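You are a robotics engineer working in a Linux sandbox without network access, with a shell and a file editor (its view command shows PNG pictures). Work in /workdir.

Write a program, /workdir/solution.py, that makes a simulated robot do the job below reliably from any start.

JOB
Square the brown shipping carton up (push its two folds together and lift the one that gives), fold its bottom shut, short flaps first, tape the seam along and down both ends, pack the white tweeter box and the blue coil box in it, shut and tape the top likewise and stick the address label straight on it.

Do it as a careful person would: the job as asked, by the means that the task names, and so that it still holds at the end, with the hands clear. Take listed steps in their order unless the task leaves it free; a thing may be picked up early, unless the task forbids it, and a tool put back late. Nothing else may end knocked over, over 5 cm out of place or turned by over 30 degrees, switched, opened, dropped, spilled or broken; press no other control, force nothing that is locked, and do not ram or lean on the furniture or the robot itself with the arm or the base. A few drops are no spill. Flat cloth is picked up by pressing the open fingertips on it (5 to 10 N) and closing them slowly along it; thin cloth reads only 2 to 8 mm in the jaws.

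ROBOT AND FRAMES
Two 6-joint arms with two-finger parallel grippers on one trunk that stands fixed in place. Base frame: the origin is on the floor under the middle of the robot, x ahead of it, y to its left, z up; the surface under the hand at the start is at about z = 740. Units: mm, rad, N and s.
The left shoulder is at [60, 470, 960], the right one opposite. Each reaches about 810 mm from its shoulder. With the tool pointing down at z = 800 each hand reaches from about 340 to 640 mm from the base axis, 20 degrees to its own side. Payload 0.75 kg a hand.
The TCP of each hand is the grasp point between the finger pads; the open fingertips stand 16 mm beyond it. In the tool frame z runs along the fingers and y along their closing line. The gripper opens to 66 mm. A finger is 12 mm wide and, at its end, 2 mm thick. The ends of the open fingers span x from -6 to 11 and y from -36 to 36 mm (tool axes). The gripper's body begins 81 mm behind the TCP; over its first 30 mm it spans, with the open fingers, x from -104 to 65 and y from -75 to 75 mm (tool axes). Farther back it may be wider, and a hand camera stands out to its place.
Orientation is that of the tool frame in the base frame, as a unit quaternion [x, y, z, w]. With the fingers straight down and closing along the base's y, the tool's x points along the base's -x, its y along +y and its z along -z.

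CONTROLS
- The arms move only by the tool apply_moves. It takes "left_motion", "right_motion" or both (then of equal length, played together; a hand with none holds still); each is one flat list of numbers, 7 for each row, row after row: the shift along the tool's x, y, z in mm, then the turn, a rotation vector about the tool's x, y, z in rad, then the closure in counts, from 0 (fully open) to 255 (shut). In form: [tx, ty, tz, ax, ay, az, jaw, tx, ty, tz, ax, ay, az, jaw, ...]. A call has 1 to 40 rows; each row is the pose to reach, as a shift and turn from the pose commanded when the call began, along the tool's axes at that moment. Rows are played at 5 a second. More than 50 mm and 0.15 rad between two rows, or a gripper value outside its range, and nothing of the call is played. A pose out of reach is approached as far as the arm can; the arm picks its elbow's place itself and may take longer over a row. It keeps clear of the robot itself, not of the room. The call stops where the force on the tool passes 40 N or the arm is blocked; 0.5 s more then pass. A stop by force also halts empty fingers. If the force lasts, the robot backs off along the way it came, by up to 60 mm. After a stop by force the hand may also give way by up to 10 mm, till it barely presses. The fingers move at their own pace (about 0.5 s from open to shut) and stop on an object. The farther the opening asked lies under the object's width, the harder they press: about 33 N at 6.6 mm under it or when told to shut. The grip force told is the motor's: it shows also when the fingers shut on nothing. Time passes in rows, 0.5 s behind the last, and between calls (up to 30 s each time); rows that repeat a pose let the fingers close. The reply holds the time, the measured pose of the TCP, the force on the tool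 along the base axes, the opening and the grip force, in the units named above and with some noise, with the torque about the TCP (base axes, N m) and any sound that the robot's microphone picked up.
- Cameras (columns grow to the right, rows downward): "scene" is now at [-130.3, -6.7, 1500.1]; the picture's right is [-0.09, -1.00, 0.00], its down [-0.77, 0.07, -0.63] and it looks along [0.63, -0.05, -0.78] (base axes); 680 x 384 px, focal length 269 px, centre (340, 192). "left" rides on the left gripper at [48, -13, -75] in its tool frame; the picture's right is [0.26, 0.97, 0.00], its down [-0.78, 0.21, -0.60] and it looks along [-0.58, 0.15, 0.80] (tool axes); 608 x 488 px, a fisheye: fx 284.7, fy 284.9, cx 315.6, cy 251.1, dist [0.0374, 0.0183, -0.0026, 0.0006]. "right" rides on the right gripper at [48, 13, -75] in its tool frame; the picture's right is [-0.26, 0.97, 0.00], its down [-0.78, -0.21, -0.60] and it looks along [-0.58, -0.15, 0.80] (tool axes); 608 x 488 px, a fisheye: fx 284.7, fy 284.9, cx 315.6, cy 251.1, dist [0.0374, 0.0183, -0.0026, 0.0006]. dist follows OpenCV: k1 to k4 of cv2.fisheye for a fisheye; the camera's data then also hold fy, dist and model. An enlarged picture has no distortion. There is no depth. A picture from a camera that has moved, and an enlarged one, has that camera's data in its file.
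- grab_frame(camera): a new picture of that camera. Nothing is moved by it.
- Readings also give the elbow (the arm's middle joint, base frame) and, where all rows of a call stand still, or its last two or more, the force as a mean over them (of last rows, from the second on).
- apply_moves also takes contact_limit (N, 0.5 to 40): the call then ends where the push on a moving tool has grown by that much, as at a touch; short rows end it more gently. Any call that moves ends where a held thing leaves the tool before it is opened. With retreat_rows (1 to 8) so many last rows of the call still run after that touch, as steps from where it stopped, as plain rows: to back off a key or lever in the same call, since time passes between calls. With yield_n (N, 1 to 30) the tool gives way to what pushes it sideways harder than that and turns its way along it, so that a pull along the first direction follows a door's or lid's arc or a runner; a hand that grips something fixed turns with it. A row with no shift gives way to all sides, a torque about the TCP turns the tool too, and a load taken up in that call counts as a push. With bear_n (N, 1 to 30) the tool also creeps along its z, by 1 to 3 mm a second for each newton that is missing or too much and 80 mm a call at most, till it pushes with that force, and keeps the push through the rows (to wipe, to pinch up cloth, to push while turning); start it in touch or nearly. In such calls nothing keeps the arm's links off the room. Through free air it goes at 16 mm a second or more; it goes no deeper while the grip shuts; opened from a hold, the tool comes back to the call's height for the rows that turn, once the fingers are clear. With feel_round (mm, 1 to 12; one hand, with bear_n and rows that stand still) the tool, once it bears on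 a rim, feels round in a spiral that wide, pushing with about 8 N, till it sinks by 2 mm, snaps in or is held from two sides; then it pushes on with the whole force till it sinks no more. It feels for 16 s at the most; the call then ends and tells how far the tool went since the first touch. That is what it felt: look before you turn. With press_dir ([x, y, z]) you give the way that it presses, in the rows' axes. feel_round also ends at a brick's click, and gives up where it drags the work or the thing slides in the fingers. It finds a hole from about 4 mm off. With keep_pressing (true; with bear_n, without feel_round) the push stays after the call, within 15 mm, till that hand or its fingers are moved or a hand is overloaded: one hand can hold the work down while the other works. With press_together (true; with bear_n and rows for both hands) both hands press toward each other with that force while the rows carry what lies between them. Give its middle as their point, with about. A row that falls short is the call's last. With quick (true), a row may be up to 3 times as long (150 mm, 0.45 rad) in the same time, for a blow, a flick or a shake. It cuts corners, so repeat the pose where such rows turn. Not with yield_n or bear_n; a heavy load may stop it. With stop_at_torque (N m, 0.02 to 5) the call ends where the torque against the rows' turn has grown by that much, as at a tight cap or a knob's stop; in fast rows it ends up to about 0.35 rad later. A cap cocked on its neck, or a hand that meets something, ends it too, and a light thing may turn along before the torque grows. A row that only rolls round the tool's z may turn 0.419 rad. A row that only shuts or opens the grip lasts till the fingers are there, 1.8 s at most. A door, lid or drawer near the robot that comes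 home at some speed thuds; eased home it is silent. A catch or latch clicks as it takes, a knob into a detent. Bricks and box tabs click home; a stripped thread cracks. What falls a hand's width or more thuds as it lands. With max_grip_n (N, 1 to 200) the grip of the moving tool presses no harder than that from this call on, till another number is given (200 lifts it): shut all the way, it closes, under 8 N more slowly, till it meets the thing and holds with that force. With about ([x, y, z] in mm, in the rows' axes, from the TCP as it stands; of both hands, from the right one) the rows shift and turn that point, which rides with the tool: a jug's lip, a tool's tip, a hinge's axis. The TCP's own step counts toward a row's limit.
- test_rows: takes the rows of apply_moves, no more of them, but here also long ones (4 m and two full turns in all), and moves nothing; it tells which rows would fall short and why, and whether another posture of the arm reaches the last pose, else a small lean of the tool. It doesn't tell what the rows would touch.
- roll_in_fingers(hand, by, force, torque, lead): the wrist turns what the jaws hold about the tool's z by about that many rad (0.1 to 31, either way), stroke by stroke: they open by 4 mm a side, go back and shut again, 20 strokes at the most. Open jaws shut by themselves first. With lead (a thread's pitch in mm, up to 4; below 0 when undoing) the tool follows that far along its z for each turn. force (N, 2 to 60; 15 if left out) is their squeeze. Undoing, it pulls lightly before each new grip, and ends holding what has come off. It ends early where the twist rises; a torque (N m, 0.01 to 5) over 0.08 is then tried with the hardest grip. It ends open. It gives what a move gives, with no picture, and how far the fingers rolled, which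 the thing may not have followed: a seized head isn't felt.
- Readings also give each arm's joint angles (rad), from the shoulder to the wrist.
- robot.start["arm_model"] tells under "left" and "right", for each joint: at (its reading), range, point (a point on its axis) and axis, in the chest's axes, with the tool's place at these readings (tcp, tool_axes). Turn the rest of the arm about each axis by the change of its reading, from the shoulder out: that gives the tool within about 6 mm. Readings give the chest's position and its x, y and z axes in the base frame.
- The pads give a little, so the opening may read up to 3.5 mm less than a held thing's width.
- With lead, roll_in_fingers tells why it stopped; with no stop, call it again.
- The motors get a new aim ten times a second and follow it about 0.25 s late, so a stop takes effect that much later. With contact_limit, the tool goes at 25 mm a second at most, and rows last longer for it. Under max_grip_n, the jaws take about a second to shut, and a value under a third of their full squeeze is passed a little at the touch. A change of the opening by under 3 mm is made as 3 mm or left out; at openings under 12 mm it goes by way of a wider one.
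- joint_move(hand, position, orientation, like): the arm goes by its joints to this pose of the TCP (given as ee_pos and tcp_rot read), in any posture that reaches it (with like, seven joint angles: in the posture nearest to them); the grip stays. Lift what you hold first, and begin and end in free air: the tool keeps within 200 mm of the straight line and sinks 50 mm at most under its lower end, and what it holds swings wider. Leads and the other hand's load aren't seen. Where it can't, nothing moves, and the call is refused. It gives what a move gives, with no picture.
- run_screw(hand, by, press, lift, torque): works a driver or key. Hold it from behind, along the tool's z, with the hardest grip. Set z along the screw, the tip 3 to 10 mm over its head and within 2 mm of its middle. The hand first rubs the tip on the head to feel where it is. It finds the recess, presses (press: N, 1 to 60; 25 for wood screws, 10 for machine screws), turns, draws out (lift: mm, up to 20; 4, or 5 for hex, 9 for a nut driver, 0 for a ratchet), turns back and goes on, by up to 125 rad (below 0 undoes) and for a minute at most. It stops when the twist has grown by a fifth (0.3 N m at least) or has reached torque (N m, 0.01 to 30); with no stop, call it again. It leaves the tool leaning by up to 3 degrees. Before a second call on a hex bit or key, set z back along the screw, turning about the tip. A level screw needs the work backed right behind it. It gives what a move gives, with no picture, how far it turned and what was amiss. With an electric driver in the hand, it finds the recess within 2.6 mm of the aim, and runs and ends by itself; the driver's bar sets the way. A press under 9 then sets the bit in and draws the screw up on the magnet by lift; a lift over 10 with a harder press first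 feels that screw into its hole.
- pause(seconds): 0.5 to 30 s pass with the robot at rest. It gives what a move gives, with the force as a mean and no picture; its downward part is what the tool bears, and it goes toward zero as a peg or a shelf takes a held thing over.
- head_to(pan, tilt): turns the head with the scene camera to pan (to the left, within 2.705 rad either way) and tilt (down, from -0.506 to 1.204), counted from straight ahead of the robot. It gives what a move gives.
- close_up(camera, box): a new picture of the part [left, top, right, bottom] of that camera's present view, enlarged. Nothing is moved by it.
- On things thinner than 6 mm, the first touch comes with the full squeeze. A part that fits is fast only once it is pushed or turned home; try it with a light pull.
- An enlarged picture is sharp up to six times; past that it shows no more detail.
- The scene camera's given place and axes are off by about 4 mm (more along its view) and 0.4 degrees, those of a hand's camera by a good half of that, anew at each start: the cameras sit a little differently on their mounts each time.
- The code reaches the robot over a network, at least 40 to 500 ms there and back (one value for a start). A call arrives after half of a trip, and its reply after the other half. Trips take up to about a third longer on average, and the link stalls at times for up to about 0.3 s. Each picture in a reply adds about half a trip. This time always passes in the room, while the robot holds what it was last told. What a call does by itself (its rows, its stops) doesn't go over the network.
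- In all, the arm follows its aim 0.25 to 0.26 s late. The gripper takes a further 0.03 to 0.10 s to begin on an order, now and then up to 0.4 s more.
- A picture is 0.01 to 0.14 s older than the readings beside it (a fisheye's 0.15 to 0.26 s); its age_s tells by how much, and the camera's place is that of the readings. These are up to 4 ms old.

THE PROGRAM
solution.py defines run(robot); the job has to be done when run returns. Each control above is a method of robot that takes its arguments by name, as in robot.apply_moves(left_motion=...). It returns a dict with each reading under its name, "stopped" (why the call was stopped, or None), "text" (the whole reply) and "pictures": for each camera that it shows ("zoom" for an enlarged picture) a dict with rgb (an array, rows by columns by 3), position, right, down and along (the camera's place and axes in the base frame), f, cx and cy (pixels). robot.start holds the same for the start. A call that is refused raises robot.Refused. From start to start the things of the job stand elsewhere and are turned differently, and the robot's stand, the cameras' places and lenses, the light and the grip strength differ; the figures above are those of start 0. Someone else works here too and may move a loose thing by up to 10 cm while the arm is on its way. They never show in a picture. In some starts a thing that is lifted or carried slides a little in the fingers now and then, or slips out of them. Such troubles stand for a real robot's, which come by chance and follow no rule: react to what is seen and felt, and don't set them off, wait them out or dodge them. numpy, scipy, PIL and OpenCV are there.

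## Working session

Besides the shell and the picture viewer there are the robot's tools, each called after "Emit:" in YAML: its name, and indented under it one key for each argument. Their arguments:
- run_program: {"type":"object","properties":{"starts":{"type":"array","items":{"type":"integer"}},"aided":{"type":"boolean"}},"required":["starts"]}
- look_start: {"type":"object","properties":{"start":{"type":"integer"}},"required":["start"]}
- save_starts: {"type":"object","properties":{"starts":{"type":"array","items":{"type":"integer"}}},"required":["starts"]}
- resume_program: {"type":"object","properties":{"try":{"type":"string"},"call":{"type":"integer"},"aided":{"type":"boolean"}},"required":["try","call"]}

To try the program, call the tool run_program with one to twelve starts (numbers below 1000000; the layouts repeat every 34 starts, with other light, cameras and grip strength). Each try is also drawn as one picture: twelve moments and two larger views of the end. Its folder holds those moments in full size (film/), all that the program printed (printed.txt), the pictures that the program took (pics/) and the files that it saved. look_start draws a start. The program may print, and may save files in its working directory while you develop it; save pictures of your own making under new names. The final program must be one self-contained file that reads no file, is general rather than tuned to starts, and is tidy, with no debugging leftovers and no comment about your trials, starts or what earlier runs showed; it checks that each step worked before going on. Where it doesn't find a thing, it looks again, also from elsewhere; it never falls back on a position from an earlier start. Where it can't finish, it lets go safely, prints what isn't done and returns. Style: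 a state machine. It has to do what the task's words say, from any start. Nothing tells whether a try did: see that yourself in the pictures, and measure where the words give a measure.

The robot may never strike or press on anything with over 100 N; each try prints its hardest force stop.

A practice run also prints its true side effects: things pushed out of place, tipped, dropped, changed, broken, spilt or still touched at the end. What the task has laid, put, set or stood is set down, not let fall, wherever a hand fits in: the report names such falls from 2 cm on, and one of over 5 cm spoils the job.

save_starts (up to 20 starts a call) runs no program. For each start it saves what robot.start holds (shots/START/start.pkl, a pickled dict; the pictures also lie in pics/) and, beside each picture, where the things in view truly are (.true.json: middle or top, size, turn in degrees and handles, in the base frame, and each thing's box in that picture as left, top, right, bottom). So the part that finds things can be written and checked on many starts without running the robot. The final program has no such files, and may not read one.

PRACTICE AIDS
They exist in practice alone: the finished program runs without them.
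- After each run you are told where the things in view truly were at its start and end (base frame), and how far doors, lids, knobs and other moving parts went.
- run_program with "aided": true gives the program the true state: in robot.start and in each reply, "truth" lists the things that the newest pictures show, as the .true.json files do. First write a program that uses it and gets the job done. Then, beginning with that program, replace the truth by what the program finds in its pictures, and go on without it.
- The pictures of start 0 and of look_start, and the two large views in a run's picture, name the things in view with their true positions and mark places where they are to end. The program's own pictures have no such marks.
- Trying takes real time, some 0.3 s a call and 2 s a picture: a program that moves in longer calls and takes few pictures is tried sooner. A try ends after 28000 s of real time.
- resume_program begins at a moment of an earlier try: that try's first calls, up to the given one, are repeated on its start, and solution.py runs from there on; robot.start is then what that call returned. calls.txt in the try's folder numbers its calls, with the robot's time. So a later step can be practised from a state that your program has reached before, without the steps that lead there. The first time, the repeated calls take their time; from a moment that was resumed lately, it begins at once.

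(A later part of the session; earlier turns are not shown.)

```bash
cd /workdir; ls dev runs | head -120; wc -l dev/*.py
```

```text
dev:
base.py
e1.py
e10.py
e11.py
e12.py
e13.py
e14.py
e15.py
e16.py
e17.py
e18.py
e19.py
e2.py
e20.py
e21.py
e22.py
e23.py
e24.py
e25.py
e26.py
e27.py
e28.py
e29.py
e3.py
e30.py
e31.py
e32.py
e33.py
e34.py
e35.py
e36.py
e37.py
e4.py
e5.py
e6.py
e7.py
e8.py
e9.py

runs:
003_start0
004_start0
005_start27
006_start27
007_start27
008_start0
009_start0
010_start27
011_start27
012_start27
013_start27
014_start27
015_start27
016_start27
017_start27
018_start27
019_start27
020_start27
021_start27
022_start27
023_start27
024_start27
025_start27
026_start27
027_start27
028_start27
029_start27
030_start27
031_start27
032_start27
033_start27
034_start27
035_start27
036_start27
037_start27
038_start27
039_start27
040_start27
041_start27
042_start27
043_start27
044_start27
045_start27
046_start27
047_start27
048_start27
049_start27
050_start27
051_start27
052_start27
053_start27
054_start27
055_start27
056_start27
057_start27
058_start27
059_start22
059_start27
  245 dev/base.py
   18 dev/e1.py
   25 dev/e10.py
   34 dev/e11.py
   22 dev/e12.py
   26 dev/e13.py
   34 dev/e14.py
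   24 dev/e15.py
   15 dev/e16.py
   14 dev/e17.py
   24 dev/e18.py
   15 dev/e19.py
   19 dev/e2.py
   11 dev/e20.py
   17 dev/e21.py
   14 dev/e22.py
   25 dev/e23.py
   18 dev/e24.py
   30 dev/e25.py
   14 dev/e26.py
   12 dev/e27.py
   13 dev/e28.py
   20 dev/e29.py
    9 dev/e3.py
   10 dev/e30.py
   11 dev/e31.py
   22 dev/e32.py
   35 dev/e33.py
   11 dev/e34.py
    7 dev/e35.py
   21 dev/e36.py
   13 dev/e37.py
   19 dev/e4.py
   12 dev/e5.py
   38 dev/e6.py
   42 dev/e7.py
   47 dev/e8.py
   41 dev/e9.py
 1027 total
```

```bash
cd /workdir; cat dev/base.py
```

```text
import numpy as np, cv2, json, pickle, time
from scipy.spatial.transform import Rotation as Rot
np.set_printoptions(precision=1,suppress=True,linewidth=200)
X,Y,Z=np.eye(3)
def V(*a): return np.array(a,float)
def unit(v): v=np.asarray(v,float); return v/np.linalg.norm(v)
def rot(axis,deg): return Rot.from_rotvec(unit(axis)*np.radians(deg)).as_matrix()
def rv(R): return Rot.from_matrix(R).as_rotvec()
def mat(v): return Rot.from_rotvec(v).as_matrix()
DOWN=np.diag([-1.,1,-1])
def tool(az,tilt=0,roll=0):
    """fingers lean by tilt (deg from straight down) toward azimuth az; roll about the fingers"""
    return rot(Z,az)@rot(Y,-tilt)@DOWN@rot(Z,roll)
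SH={'left':V(60,470,960),'right':V(60,-470,960)}
SG={'left':-1,'right':1}
LO=V(-3.054,-1.815,0.035,-3.054,-1.8326,-3.054);HI=V(3.054,1.2217,3.1067,3.054,2.199,3.054)
def _rz(a): c,s=np.cos(a),np.sin(a); return np.array([[c,-s,0],[s,c,0],[0,0,1]])
def _ry(a): c,s=np.cos(a),np.sin(a); return np.array([[c,0,s],[0,1,0],[-s,0,c]])
def chain(h,q):
    s=SG[h];R1=_rz(s*q[0]);R2=R1@_ry(q[1]);e=SH[h]+R2@V(59.55,0,300);R3=R2@_ry(q[2]);w=e+R3@V(0,0,300)
    R4=R3@_rz(s*q[3]);R5=R4@_ry(q[4]);R6=R5@_rz(s*q[5]);p=w+R6@V(0,0,199.7)
    return p,R6,[SH[h],SH[h],e,w,w,w],[s*Z,R1[:,1],R1[:,1],s*R3[:,2],R4[:,1],s*R5[:,2]]
def fk(h,q): return chain(h,q)[:2]
def ik(h,p,R,flip=False):
    s=SG[h];w=p-R[:,2]*199.7-SH[h];a=np.arctan2(w[1],w[0]);r=np.hypot(w[0],w[1]);d=np.linalg.norm(w)
    L1=np.hypot(59.55,300);o=np.arctan2(59.55,300)
    c=(d*d-L1*L1-300**2)/(2*L1*300)
    if abs(c)>1: return None
    b=np.arccos(c);t=np.arctan2(r,w[2])-np.arctan2(300*np.sin(b),L1+300*np.cos(b))
    q1=t-o;q2=b+o
    M=(_rz(a)@_ry(q1+q2)).T@R
    q4=np.arccos(np.clip(M[2,2],-1,1));q3=np.arctan2(M[1,2],M[0,2]);q5=np.arctan2(M[2,1],-M[2,0])
    if flip: q4=-q4;q3=q3-np.sign(q3)*np.pi;q5=q5-np.sign(q5)*np.pi
    return V(s*a,q1,q2,s*q3,q4,s*q5)
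def ok(q,m=0.03): return q is not None and (q>LO+m).all() and (q<HI-m).all()
class Counted:
    def __init__(s,robot): s._r=robot;s.n=0
    def __getattr__(s,k):
        f=getattr(s._r,k)
        if k in ('start','Refused'): return f
        def g(**kw):
            s.n+=1
            return f(**kw)
        return g
class Bot:
    def __init__(s,robot,load=None):
        s.r=Counted(robot);s.last=robot.start;s.v={}
        s.cmd={h:s.pose(h) for h in SH};s.jaw={h:0 for h in SH}
        s.truth={}
        if load:
            s.cmd,s.jaw,s.v,s.r.n,s.last,s.sc=pickle.load(open('/workdir/runs/'+load+'.pkl','rb'))
        s.note(robot.start)
    def mark(s,name):
        print('MARK',name,s.r.n)
        sc=getattr(s,'sc',None)
        pickle.dump((s.cmd,s.jaw,s.v,s.r.n,{k:v for k,v in s.last.items() if k!='pictures'},sc and {k:v for k,v in sc.items() if k!='rgb'}),open(name+'.pkl','wb'))
    def head(s,pan,tilt): s.note(s.r.head_to(pan=pan,tilt=tilt));s.sc=None
    def note(s,r):
        for t in r.get('truth') or []: s.truth[t['name'].replace('brown shipping carton','C').strip()]=t
        if 'left_ee_pos' in r: s.last=r
        return r
    def pose(s,h): return np.array(s.last[h+'_ee_pos']),Rot.from_quat(s.last[h+'_tcp_rot']).as_matrix()
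    def q(s,h): return np.delete(np.array(s.last[h+'_joint angles']),2)
    def force(s,h): return np.array(s.last[h+'_ft_force'])
    def play(s,paths,**kw):
        """paths: hand -> list of (p,R,jaw)"""
        n=max(len(v) for v in paths.values())
        paths={h:v+[v[-1]]*(n-len(v)) for h,v in paths.items()}
        for h,v in paths.items():
            Q=track(h,s.q(h),v)
            if np.isnan(Q).any() or (Q<LO).any() or (Q>HI).any() or (len(Q)>1 and np.abs(np.diff(Q,axis=0)).max()>0.35): show(h,s.q(h),v,'WARN');raise SystemExit
        for i in range(0,n,40):
            a={}
            for h,v in paths.items():
                p0,R0=s.cmd[h]
                a[h+'_motion']=[float(x) for p,R,j in v[i:i+40] for x in (*(R0.T@(p-p0)),*rv(R0.T@R),j)]
            r=s.note(s.r.apply_moves(**a,**kw))
            for h,v in paths.items():
                p,R,j=v[i:i+40][-1];s.cmd[h]=(p,R);s.jaw[h]=j
            if 'out of reach' in r['text']: print('SHORT',[l for l in r['text'].split('\n') if 'out of reach' in l]);raise SystemExit
            if r['stopped']:
                print('STOP',r['stopped'][:90])
                for h in paths: s.cmd[h]=s.pose(h)
                return r
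        return r
    def line(s,h,pts,step=30,ang=0.12):
        p0,R0=s.cmd[h];j=s.jaw[h];out=[]
        for pt in pts:
            p=p0 if pt[0] is None else np.asarray(pt[0],float);R=R0 if len(pt)<2 or pt[1] is None else pt[1]
            if len(pt)>2: j=pt[2]
            w=rv(R0.T@R);n=int(max(1,np.ceil(np.linalg.norm(p-p0)/step),np.ceil(np.linalg.norm(w)/ang)))
            out+=[(p0+(p-p0)*k/n,R0@mat(w*k/n),j) for k in range(1,n+1)]
            p0,R0=p,R
        return out
    def go(s,h,p=None,R=None,jaw=None,step=30,ang=0.12,**kw):
        return s.play({h:s.line(h,[(p,R,s.jaw[h] if jaw is None else jaw)],step,ang)},**kw)
    def jm(s,h,p,R):
        q=ik(h,p,R)
        r=s.note(s.r.joint_move(hand=h,position=[float(x) for x in p],orientation=[float(x) for x in Rot.from_matrix(R).as_quat()],like=[float(x) for x in np.insert(q,2,0)]))
        s.cmd[h]=(np.asarray(p,float),R);return r
    def rep(s,h,tag=''):
        p,R=s.pose(h);pc,Rc=s.cmd[h]
        print(tag,h[0],'p',p,'err',p-pc,np.degrees(rv(R@Rc.T)),'F',s.force(h),'gap',s.last[h+'_finger_gap'])
    def grab(s,c): return s.note(s.r.grab_frame(camera=c))['pictures'][c]
    def zoom(s,c,box): return s.note(s.r.close_up(camera=c,box=[int(x) for x in box]))['pictures']['zoom']
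def project(c,P):
    d=np.atleast_2d(P)-c['position'];x,y,z=d@c['right'],d@c['down'],d@c['along']
    if c.get('model')=='fisheye':
        r=np.hypot(x,y)+1e-9;t=np.arctan2(r,z);k=c['dist'];td=t*(1+k[0]*t**2+k[1]*t**4+k[2]*t**6+k[3]*t**8)
        return np.stack([c['cx']+c['f']*td*x/r,c['cy']+c['fy']*td*y/r],-1)
    return np.stack([c['cx']+c['f']*x/z,c['cy']+c['f']*y/z],-1)
def rays(c,uv):
    uv=np.atleast_2d(uv).astype(float);x=(uv[:,0]-c['cx'])/c['f'];y=(uv[:,1]-c['cy'])/c.get('fy',c['f']);z=np.ones(len(x))
    if c.get('model')=='fisheye':
        td=np.hypot(x,y)+1e-9;t=td.copy();k=c['dist']
        for _ in range(12): t=td/(1+k[0]*t**2+k[1]*t**4+k[2]*t**6+k[3]*t**8)
        x,y,z=x/td*np.sin(t),y/td*np.sin(t),np.cos(t)
    d=np.outer(x,c['right'])+np.outer(y,c['down'])+np.outer(z,c['along'])
    return d/np.linalg.norm(d,axis=1,keepdims=True)
def onz(c,uv,z):
    d=rays(c,uv);return c['position']+d*((z-c['position'][2])/d[:,2])[:,None]
def zoom_at(b,cam,P,half):
    u,v=project(cam,P)[0];w=half;h=half*384/680
    l=np.clip(u-w,0,680-2*w);t=np.clip(v-h,0,384-2*h)
    return b.zoom('scene',[l,t,l+2*w,t+2*h])
def loadpic(f):
    c=json.load(open(f.replace('.png','.json')))
    for k in ('position','right','down','along'): c[k]=np.array(c[k])
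    c['rgb']=cv2.imread(f)[:,:,::-1].copy();return c
def snap(b,P,half=110,tag=''):
    c=getattr(b,'sc',None)
    if c is None: c=b.sc=b.grab('scene')
    b.truth={}
    z=zoom_at(b,c,P,half);T=b.truth
    s=' '.join('%s%s=%.0f'%(k.split()[1][0],k.split()[2][0],t['now']) for k,t in sorted(T.items()) if 'now' in t and k[0]=='C' and (abs(t['now'])>1.5 and k!='C back wall'))
    if 'C back wall' in T: s+=' th=%.0f'%(180-T['C back wall']['now'])
    C=T.get('C');I=T.get('C inside')
    print('SNAP',tag,s,'C',C and ([int(x) for x in C['centre']],int(C['yaw']),C['tilt']),'I',I and [int(x) for x in I['top']])
    return z
def gunpose(b):
    g=b.truth.get('red tape gun')
    return g and (g['centre'],g['yaw'],g['tilt'],g['foot_top_z'],g.get('handles'))
def state(b,P,half=100):
    c=getattr(b,'sc',None)
    if c is None: c=b.sc=b.grab('scene')
    b.truth={};zoom_at(b,c,P,half);T=b.truth
    th=[T[k]['now'] for k in ('C left wall','C right wall') if k in T]+[180-T[k]['now'] for k in ('C back wall',) if k in T]
    return (th[0] if th else -1),(T['C']['tilt'] if 'C' in T else -1)
def tip(b,h,o=V(0,0,16)):
    p,Rr=b.pose(h);return p+Rr@o
def track(h,q,poses):
    out=[]
    for P in poses:
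        c=[]
        for f in (0,1):
            k=ik(h,P[0],P[1],f)
            if k is None: continue
            for i in (3,5): k[i]+=2*np.pi*np.round((q[i]-k[i])/(2*np.pi))
            c.append(k)
        if not c: out.append(q*np.nan);continue
        q=min(c,key=lambda k:np.abs(k-q).sum());out.append(q)
    return np.array(out)
def show(h,q,poses,tag=''):
    Q=np.degrees(track(h,q,poses+poses[-1:]));print(tag,h[0],'min',np.nanmin(Q,0).round(),'max',np.nanmax(Q,0).round(),'step %.0f'%np.nanmax(np.abs(np.diff(Q,axis=0))),'NAN' if np.isnan(Q).any() else '')
def box(b,P=V(380,-150,880),half=130,tag='',end='bottom'):
    """upright carton from truth: centre, u (left wall -> right wall), v (front -> back)"""
    c=getattr(b,'sc',None)
    if c is None: c=b.sc=b.grab('scene')
    b.truth={};zoom_at(b,c,P,half);T=b.truth
    W={k:np.array(T[n]['centre']) for k,n in (('f','C'),('b','C back wall'),('l','C left wall'),('r','C right wall')) if n in T}
    fl=' '.join('%s%s=%.0f'%(k.split()[1][0],k.split()[2][0],t['now']) for k,t in sorted(T.items()) if k.endswith('flap') and abs(t['now'])>1.5)
    th=[T[k]['now'] for k in ('C left wall','C right wall') if k in T]+[180-T[k]['now'] for k in ('C back wall',) if k in T]
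    cen=(W['f']+W['b'])/2 if 'f' in W and 'b' in W else (W['l']+W['r'])/2 if 'l' in W and 'r' in W else None
    print('BOX',tag,cen,'yaw',T['C']['yaw'] if 'C' in T else None,'tilt',T['C']['tilt'] if 'C' in T else None,'th',th[:1],fl,[k for k in T if 'tape' in k and 'gun' not in k] or '')
    return cen,W
def frame(b,tag=''):
    cen,W=box(b,tag=tag)
    u=unit((W['r']-W['l'])*V(1,1,0)) if 'r' in W and 'l' in W else rot(Z,b.truth['C']['yaw'])@X
    return cen,u,np.cross(Z,u)
def azim(d): return np.degrees(np.arctan2(d[1],d[0]))
def gunframe(b,h='right',P=None):
    """true gun pose: roller centre and axes (y from the closing line)"""
    b.truth={};p,Rr=b.pose(h);b.grab(h)
    if 'red tape gun' not in b.truth: print('no gun',list(b.truth));return None,None
    g=b.truth['red tape gun']
    cen=np.array(g['centre']);d=unit(cen-np.array(g['handles'][0]));y=Rr[:,1]*b.v.get('gs',-1)
    z=unit(np.cross(d,y));y=np.cross(z,d);G=np.stack([d,y,z],1)@rot(Z,-np.degrees(np.arctan2(17,93)))
    return cen-G@V(-141.5,50.5,0),G
def gunR(s,lean):
    l=np.radians(lean);x=-(np.cos(l)*Z+np.sin(l)*s);y=-s*np.cos(l)+Z*np.sin(l)
    return np.stack([x,y,np.cross(x,y)],1)
class GunT:
    """roller control from the true state (practice only)"""
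    def __init__(g,b,c,s,T): g.b,g.c,g.s,g.T=b,c,s,T;g.w=np.cross(Z,s)
    def P(g,a,z,lean,w=0,top=0,wall=0):
        Rt=gunR(g.s,lean)@g.T[1].T;r=Rt@g.T[0];f=Z*top+g.s*wall
        return (g.c+g.s*a+Z*z+g.w*w-r-f/1.0,mat(-np.cross(r,f)/4200)@Rt,255)
    def mv(g,*P,step=8,ang=0.05): g.b.play({'right':g.b.line('right',[g.P(*p) for p in P],step=step,ang=ang)})
    def go(g,*p,step=5): g.mv(p,step=step);return g.look(p)
    def cal(g):
        O,G=gunframe(g.b);pc,Rc=g.b.cmd['right'];g.T=[Rc.T@(O-pc),Rc.T@G]
    def look(g,tag=''):
        b=g.b;O,G=gunframe(b)
        if O is None: return
        p,Rr=b.pose('right');d=O-g.c;r=V(d@g.s,d@g.w,d[2])
        fl=[int(b.truth[k]['now']) for k in ('C front bottom flap','C back bottom flap') if k in b.truth]
        print(tag,'rol',r.round(),'ln %.0f sd %.0f'%(-np.degrees(np.arcsin(G[:,0]@g.s)),np.degrees(np.arcsin(G[2,2]))),'in',(Rr.T@(O-p)).round(),fl,b.truth['C inside']['top'] if 'C inside' in b.truth else '',[(k,t) for k,t in b.truth.items() if 'tape' in k and 'gun' not in k] or '')
        return r
def couple(b,c,push,turn,ang,rad,z):
    """two fingertips on opposite walls swing the carton about its middle; ang = polar angle of the left tip, push = azimuth of its push"""
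    L,R='left','right'
    def P(t,back=0,up=0):
        a=ang+t;e=rot(Z,a)@X;n=-rot(Z,push+t)@X
        pl=c+e*rad+n*back+Z*(z+up*0.7)+V(-.25,.5,0)*up;pr=c-e*rad-n*back+Z*(z+up)
        az=np.clip((push+t+180)%360-180,-85,-50)
        RL=tool(az,np.clip(30+(np.linalg.norm((pl-SH[L])[:2])-620)*0.18,30,60),0);RR=tool(push+t+180,25,180)
        return (pl-RL[:,2]*16,RL,255),(pr-RR[:,2]*16,RR,255)
    def both(seq,step=12): b.play({L:b.line(L,[P(*s)[0] for s in seq],step=step),R:b.line(R,[P(*s)[1] for s in seq],step=step)})
    for h,i in ((L,0),(R,1)):
        p,Rr,_=P(0,20,120)[i]
        if np.linalg.norm(rv(b.cmd[h][1].T@Rr))>2: b.jm(h,p+Z*40,Rr)
    both([(0,20,120)],25);both([(0,20,0)],20)
    T=np.linspace(0,turn,16)
    b.play({L:[P(0,10)[0]]+[P(t)[0] for t in T],R:[P(0,10)[1]]+[P(t)[1] for t in T]})
    both([(turn,20,0)]);both([(turn,20,120)],25)
def gunarc(o,yaw,e,t):
    x=rot(Z,yaw)@X;e=np.radians(e);return (o+(-245*np.cos(e)+26*np.sin(e))*x+(245*np.sin(e)+26*np.cos(e))*Z,tool(yaw,t))
def hold(b,c,u,top):
    L='left';RL=tool(azim(u),35,180);p=V(*c[:2],top)-u*82-RL[:,2]*16
    b.jm(L,p+V(-30,60,130),RL);b.play({L:b.line(L,[(p+Z*40,RL,0),(p+Z*10,RL),(p-Z*9,RL)],step=10)})
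def session(b,c,u,top,h=V(371,-628,766),yaw=10):
    L,R='left','right';x=rot(Z,yaw)@X;Rg=tool(yaw);c=V(*c[:2],top)
    b.go(R,V(*b.cmd[R][0][:2],1100));b.jm(R,h+Z*250,Rg)
    b.play({R:b.line(R,[(h+Z*60,Rg,0),(h,Rg,0)],step=20)});b.play({R:[(h,Rg,255)]*5})
    o=h+x*245-Z*26
    b.play({R:b.line(R,[gunarc(o,yaw,*s) for s in [(10,0),(20,0),(30,5),(40,15),(48,30),(50,45)]],step=15,ang=0.08)})
    g=GunT(b,c,u,None);g.cal()
    b.play({R:b.line(R,[(b.cmd[R][0]+Z*60,tool(yaw,35)),(V(430,-560,1130),tool(yaw,10))],step=15,ang=0.08)})
    g.mv((80,60,35),step=15);g.cal();g.mv((-20,45,25),step=15);g.cal();g.go(-20,30,22);g.cal()
    g.mv((-20,-3,22));g.go(112,-3,22);g.mv((120,25,45),(145,5,72));g.cal();g.mv((140,-5,72));g.cal()
    g.go(112,0,72);g.go(112,-45,72)
    g.mv((150,-45,60),(230,-20,30,110),step=15);b.zoom(R,[200,0,508,248])
    b.play({R:b.line(R,[(V(440,-590,1080),tool(yaw,15)),(gunarc(o,yaw,50,35)[0]+Z*30,tool(yaw,35))]+[gunarc(o,yaw,*s) for s in [(50,35),(40,20),(30,5),(15,0),(0,0)]],step=15,ang=0.08)})
    b.play({R:b.line(R,[(None,None,0),(None,None,0),(b.cmd[R][0]+Z*250,None)])})
    b.go(L,b.cmd[L][0]+Z*30,step=8);b.go(L,b.cmd[L][0]+V(0,80,80))
```

```bash
cd /workdir; for n in 9 14 15 16 19 33 35 36 37; do echo "#### e$n"; cat dev/e$n.py; done
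```

```text
#### e9
def run(robot):
    b=Bot(robot);L,R='left','right'
    b.head(-0.35,0.85)
    state(b,V(400,-300,750))
    C=b.truth['C'];yaw=C['yaw'];u=rot(Z,yaw)@X;v=np.cross(Z,u);c=V(*C['centre'][:2],740)
    A=c-110*u;B=c+260*u
    RL=tool(yaw,35,90)
    RR=rot(v,14)@tool(yaw+90);off=V(0,-33,16)
    pl=A-7*u-16*RL[:,2]+Z*2
    pr=B+10*u-RR@off
    b.jm(R,pr+Z*100,RR);b.jm(L,pl+Z*140,RL)
    b.play({L:b.line(L,[(pl+Z*60,RL,255),(pl+Z*20,RL)]),R:b.line(R,[(pr+Z*60,RR,0),(pr+Z*20,RR)])})
    for dz in (6,1,-2):
        b.play({L:b.line(L,[(pl+Z*dz,RL)],step=4),R:b.line(R,[(pr+Z*dz,RR)],step=4)})
    z0=tip(b,R,off)[2]
    for k in range(8):
        e=z0+7-tip(b,R,off)[2]
        if e<0.7: break
        b.go(R,b.cmd[R][0]+Z*e)
    p0=b.cmd[R][0]
    for push,lift in ((34,0),(36,24),(42,24),(48,24)):
        r=b.play({R:b.line(R,[(p0-u*push+Z*lift,None)],step=5)})
        th,tl=state(b,c+70*u)
        print(push,'F %.0f th %.0f/%d'%(b.force(R)@u,th,tl),end='|')
        if th>7: break
    print()
    t=tip(b,R,off);D=t-u*147;D[2]=743
    def arc(th,push=0,dz=0):
        t=np.radians(th);return D+150*np.cos(t)*u+Z*(150*np.sin(t)+dz)-u*push-RR@off
    for a,push in ((25,14),(45,8),(65,5),(86,3)):
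        b.play({R:b.line(R,[(arc(a-10,push),None),(arc(a,push),None)],step=10)})
        print(a,state(b,c+70*u+Z*50),b.force(R),b.force(L))
    b.v=dict(u=u,c=c,yaw=yaw,D=D);b.mark('up')
    b.go(R,arc(86,3,-28),step=5);print(state(b,c+70*u+Z*50),b.force(R))
    b.play({L:b.line(L,[(pl-u*10+Z*8,RL),(pl-u*100+Z*120,RL),(pl-u*200+Z*250,RL)],step=15)});print(state(b,c+70*u+Z*50),b.force(R))
    for seq in ((95,105,115),(125,135),(120,105,92)):
        b.play({R:b.line(R,[(arc(a,0,-28),None) for a in seq],step=10)})
        print(seq,state(b,c+Z*50),b.force(R),b.truth['C']['centre'])
    b.go(R,b.cmd[R][0]+Z*80,step=8);print(state(b,c+Z*50))
    b.r.pause(seconds=20);print(state(b,c+Z*50))
    b.mark('sq')
#### e14
def run(robot):
    b=Bot(robot,'014_start27/up');L,R='left','right'
    u,c,yaw,D=[b.v[k] for k in ('u','c','yaw','D')];v=np.cross(Z,u)
    RR=b.cmd[R][1];off=V(0,-33,16);pl,RL=b.cmd[L]
    def arc(th,push=0,dz=0):
        t=np.radians(th);return D+150*np.cos(t)*u+Z*(150*np.sin(t)+dz)-u*push-RR@off
    def wait(t):
        for k in range(t//30): b.r.pause(seconds=30)
    def tube():
        s=state(b,V(400,-230,800),130);C=b.truth['C'];yaw=C['yaw'];u=rot(Z,yaw)@X;v=np.cross(Z,u);print('tube',s,C['centre'],yaw)
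        return V(*C['centre'][:2],740),yaw,u,v
    b.go(R,arc(86,3,-4),step=5)
    b.play({L:b.line(L,[(pl-u*10+Z*8,RL),(pl-u*100+Z*120,RL),(pl-u*200+Z*250,RL)],step=15)})
    b.play({R:b.line(R,[(arc(a,3,-6),None) for a in (90,95,100,105,110,115,120,125,130,132)],step=10)})
    wait(90);tube()
    b.play({R:b.line(R,[(arc(a,3,12),None) for a in (128,120,110,100,95)]+[(arc(90,0,70),None)],step=10)})
    c,yaw,u,v=tube();b.mark('sq')
    Rp=tool(yaw+90,15);p=c-140*v+Z*156
    b.go(R,b.cmd[R][0]+Z*20,jaw=255)
    b.play({R:b.line(R,[(p+Z*60,Rp),(p,Rp),(p+v*62,Rp),(p+v*40+Z*90,Rp,0)],step=15)})
    c,yaw,u,v=tube()
    Rg=tool(yaw+90,50,90);g=c+u*45-v*88+Z*152-Rg[:,2]*16
    path=b.line(R,[(g-v*55+Z*60,Rg),(g-v*55,Rg),(g,Rg)],step=15);show(R,b.q(R),path)
    b.play({R:path});b.rep(R)
    g=g+Z*22-v*4;b.go(R,g,jaw=255,step=5);b.rep(R);tube()
    b.v=dict(u=u,v=v,yaw=yaw);b.mark('pinch')
    g2=V(450,-195,1065);Rz=rot(Z,-88-yaw)
    path=[(g+(g2-g)*V(k/16,k/16,min(1,k/10)),rot(u,-50*max(0,k-3)/13)@Rg,255) for k in range(1,17)];show(R,b.q(R),path)
    b.play({R:path});box(b)
    b.play({R:b.line(R,[(g2,Rz@rot(u,-58)@Rg),(g2-Z*60,None)],step=10)});box(b)
    for k in range(8):
        b.go(R,b.cmd[R][0]-Z*8,step=4);cen,W=box(b);print(b.pose(R)[0],b.force(R))
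        if cen[2]<868: break
    b.mark('stood')
#### e15
def run(robot):
    b=Bot(robot,'026_start27/sq');L,R='left','right'
    def tube():
        s=state(b,V(400,-230,800),130);C=b.truth['C'];yaw=C['yaw'];u=rot(Z,yaw)@X;v=np.cross(Z,u);print('tube',s,C['centre'],yaw)
        return V(*C['centre'][:2],740),yaw,u,v
    c,yaw,u,v=tube()
    Rp=tool(yaw+90,15);p=c-140*v+Z*156
    b.go(R,b.cmd[R][0]+Z*20,jaw=255)
    b.play({R:b.line(R,[(p+Z*60,Rp),(p,Rp),(p+v*62,Rp),(p+v*40+Z*90,Rp,0)],step=15)})
    c,yaw,u,v=tube()
    Rg=tool(yaw+90,50,-90);g=c-v*88+Z*152-Rg[:,2]*16
    b.play({R:b.line(R,[(g-v*55+Z*60,Rg),(g-v*55,Rg),(g,Rg)],step=15)});b.rep(R)
    g=g+Z*22-v*4;b.go(R,g,jaw=255,step=5);b.rep(R);tube()
    b.v=dict(u=u,v=v,yaw=yaw);b.mark('pinch')
    g2=V(450,-195,1065);Rz=rot(Z,-90-yaw)
    path=[(g+(g2-g)*V(k/16,k/16,min(1,k/10)),rot(u,-50*max(0,k-3)/13)@Rg,255) for k in range(1,17)]
    b.play({R:path});box(b)
    b.play({R:b.line(R,[(g2,Rz@rot(u,-58)@Rg),(g2-Z*60,None)],step=10)});box(b)
    for k in range(8):
        b.go(R,b.cmd[R][0]-Z*8,step=4);cen,W=box(b);print(b.pose(R)[0],b.force(R))
        if cen[2]<868: break
    b.go(R,None,Rz@rot(u,-50)@Rg);box(b)
    b.go(R,jaw=100);b.go(R,b.cmd[R][0]+Z*70,step=15);box(b)
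    b.mark('stood')
#### e16
def run(robot):
    b=Bot(robot,'027_start27/stood');L,R='left','right'
    def short(sg,roll):
        c,u,v=frame(b);n=-sg*u;H=V(*c[:2],913.5)-n*110
        R0=tool(azim(-n),45,roll);side=-R0[:,0]
        R1=rot(np.cross(side,Z),15)@tool(azim(-n),0,roll)
        def P(a,z,Rr): return (H+n*a+Z*(z+4)+side*22-Rr[:,2]*16,Rr,255)
        b.go(R,V(*b.cmd[R][0][:2],1070))
        b.play({R:b.line(R,[P(-15,130,R0),P(-15,92,R0)])});b.rep(R)
        for seq in ([P(-12,68,R0)],[P(5,52,R0)],[P(25,38,R0),P(37,22,R0)],[P(38,10,R1),P(38,0,R1)],[P(30,-26,R1)]):
            b.play({R:b.line(R,seq,step=6)});box(b)
        b.rep(R);b.r.pause(seconds=30);box(b)
        b.play({R:b.line(R,[P(38,10,R1),P(38,110,R1)],step=15)});box(b)
    short(-1,90);b.mark('s1')
    short(1,-90);b.mark('s2')
#### e19
def run(robot):
    b=Bot(robot,'030_start27/s3');L,R='left','right'
    def crimp(sg,roll,fs):
        c,u,v=frame(b);n=-sg*u;H=V(*c[:2],913.5)-n*110
        R0=tool(azim(-n),0,roll);side=-R0[:,0]
        R1=rot(np.cross(side,Z),15)@R0
        def P(a,z,j=0): return (H+n*a+Z*(z+2)+side*22-R1[:,2]*16,R1,j)
        b.play({R:b.line(R,[P(15,110),P(15,20)])})
        for f in fs:
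            b.play({R:b.line(R,[P(15,-30)],step=8)});box(b)
            r=b.play({R:[P(12,-30,255)]*8},max_grip_n=f);box(b,tag=f);b.rep(R);print(r['right_grasp_force'])
            b.play({R:b.line(R,[P(12,-30),P(12,-30),P(15,20)],step=15)});box(b)
        b.go(R,P(15,110)[0])
    crimp(-1,90,(10,18))
    crimp(1,-90,(33,));b.mark('s4')
#### e33
def run(robot):
    b=Bot(robot,'031_start27/s4');L,R='left','right';b.v['gs']=1
    c,u,v=frame(b);C=V(*c[:2],917.5)
    RL=tool(azim(u),40,180);RR=tool(azim(-u),30,180)
    def PL(a,z,uu=-60,j=255): return (C+u*uu-v*(76-a)+Z*(z+2)-RL[:,2]*16,RL,j)
    def PR(a,z,uu=-55): return (C+u*uu+v*(76-a)+Z*(z+2)-RR[:,2]*16,RR,255)
    def both(seq,step=6): b.play({L:b.line(L,[PL(*s) for s in seq],step=step),R:b.line(R,[PR(*s) for s in seq],step=step)})
    b.jm(L,PL(-30,150,-100)[0],RL);print(np.degrees(b.q(L)))
    b.play({R:b.line(R,[PR(-30,130)])},max_grip_n=200)
    both([(-30,100),(-30,58)],15)
    both([(-8,58),(12,56),(29,50),(42,38),(50,20),(52,6),(52,-4)]);box(b)
    b.go(R,PR(52,-3,30)[0],step=10)
    b.play({L:b.line(L,[PL(52,5),PL(64,6,-70,128),PL(76,6,-80,0),PL(76,6,-80,0),PL(76,-9,-80,0)],step=6)});box(b);b.rep(L)
    b.go(R,PR(52,100,60)[0],step=15);c,u,v=frame(b);c[2]=919;b.rep(L)
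    b.v.update(c=c,u=u);b.mark('held')
    yaw=10;x=rot(Z,yaw)@X;h=V(371,-628,766)
    Rg=tool(yaw)
    def inhand(tag):
        O,G=gunframe(b);p,Rr=b.pose(R);print(tag,'in',(Rr.T@(O-p)).round(),'O',O.round(),'el %.0f'%np.degrees(np.arcsin(-G[2,0])))
    b.go(R,V(*b.cmd[R][0][:2],1100))
    b.jm(R,h+Z*250,Rg)
    b.play({R:b.line(R,[(h+Z*60,Rg,0),(h,Rg,0)],step=20)})
    b.play({R:[(h,Rg,255)]*5})
    o=h+x*245-Z*26
    def arc(e,t): e=np.radians(e);return (o+(-245*np.cos(e)+26*np.sin(e))*x+(245*np.sin(e)+26*np.cos(e))*Z,tool(yaw,t))
    b.play({R:b.line(R,[arc(*s) for s in [(10,0),(20,0),(30,5),(40,15),(48,30),(50,50)]],step=15,ang=0.08)});inhand('')
    b.v.update(o=o,x=x);b.mark('gun')
    g=GunT(b,c,u,None);g.cal()
    b.play({R:b.line(R,[(b.cmd[R][0]+Z*20,tool(yaw,25)),(V(430,-560,1130),tool(yaw,10))],step=15,ang=0.08)})
    g.mv((80,60,35),step=15);g.cal();g.go(-20,45,30,step=15);g.cal();g.go(-20,30,30);g.cal()
    b.v['T']=g.T;b.mark('pre');snap(b,c,90)
    g.go(-20,12,30,0,5);g.go(30,12,30,0,5);g.go(80,12,40,0,5);g.go(110,12,45,0,5);snap(b,c,90)
    g.go(124,5,50,0,3,3);g.go(125.5,-15,55,0,0,5);g.go(125.5,-58,55,0,0,5);snap(b,c,90)
    g.go(125.5,-58,42,0,0,4);g.go(125.5,-58,34,0,0,3);g.go(150,-50,45);snap(b,c,90)
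    g.go(260,-40,30,step=15);b.grab(R);b.mark('taped')
#### e35
def run(robot):
    b=Bot(robot,'052_start27/down');L,R='left','right'
    b.go(L,b.cmd[L][0]+V(0,80,120))
    c,u,v=frame(b);c[2]=0;y=azim(u)
    couple(b,c,y+90,-83,y+180+42,114,885);c,u,v=frame(b);c[2]=0;y=azim(u)%360
    couple(b,c,y-180,-(y-80),y-23,123,885);c,u,v=frame(b);b.mark('turned')
    hold(b,c,-u,919);c,u,v=frame(b);session(b,c,-u,919);frame(b);b.mark('bottom');snap(b,c,80)
#### e36
def run(robot):
    b=Bot(robot,'056_start27/bottom');L,R='left','right'
    c,u,v=frame(b);u=-u;yaw=azim(u);c=V(*c[:2],0);c2=V(365,-225,0);y2=-93
    def P(h,c,yaw,z,t,a,d):
        u=rot(Z,yaw)@X;az=yaw if h==L else yaw+180;s=-1 if h==L else 1
        Rr=rot(u,a)@tool(az,t,180) if a<180 else tool(az,t,0)
        return (c+Z*z+u*s*d-Rr[:,2]*16,Rr,0)
    def both(seq,step=12):
        r=b.play({h:b.line(h,[P(h,*s) for s in seq],step=step,ang=0.1) for h in (L,R)})
        print(seq[-1][2:],*[(b.pose(h)[0]-b.cmd[h][0],b.force(h).round()) for h in (L,R)])
        if r['stopped']: print(r['stopped']);snap(b,c+Z*860,80);raise SystemExit
    for h in (L,R): b.jm(h,*P(h,c,yaw,1010,60,0,140)[:2])
    both([(c,yaw,875,60,0,130)],20);print(np.degrees(b.q(L)),np.degrees(b.q(R)))
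    for d in range(120,100,-2):
        both([(c,yaw,875,60,0,d)],6)
        lag=(b.cmd[L][0]-b.pose(L)[0])@u-(b.cmd[R][0]-b.pose(R)[0])@u
        if lag>7: break
    both([(c,yaw,905,65,0,d)]);box(b);both([(c2,y2,965,90,0,d)]);box(b)
    both([(c2,y2,965,90,a,d) for a in (45,90)]);box(b);both([(c2,y2,965,90,a,d) for a in (135,179.9)]);box(b)
    both([(c2,y2,850,65,180,d),(c2,y2,815,60,180,d)]);both([(c2,y2,798,60,180,d)],5);box(b)
    both([(c2,y2,798,60,180,135),(c2,y2,950,50,180,170)]);box(b);b.mark('flipped');snap(b,c2+Z*830,90)
#### e37
def run(robot):
    b=Bot(robot);L,R='left','right';rng=np.random.default_rng(1);D=[]
    def rec(tag):
        for h in SH: D.append((h,tag,ik(h,*b.cmd[h]),b.q(h),b.force(h),np.array(b.last[h+'_moment']),b.pose(h)[0]))
    for k in range(8):
        base={L:(V(rng.uniform(280,400),rng.uniform(-100,100),rng.uniform(930,1030)),V(rng.uniform(-95,-60),rng.uniform(20,40),0)),
              R:(V(rng.uniform(300,480),rng.uniform(-600,-350),rng.uniform(900,1100)),V(rng.uniform(-30,60),rng.uniform(0,30),0))}
        b.play({h:b.line(h,[(base[h][0],tool(*base[h][1]))]) for h in SH});rec('far')
        b.note(b.r.pause(seconds=3));rec('pause')
        for j in range(12):
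            s=rng.choice([5,15,35])
            b.play({h:b.line(h,[(base[h][0]+rng.uniform(-s,s,3),tool(*(base[h][1]+rng.uniform(-s,s,3)*0.15)))],step=rng.choice([6,25])) for h in SH});rec('step')
    pickle.dump(D,open('D.pkl','wb'))
```

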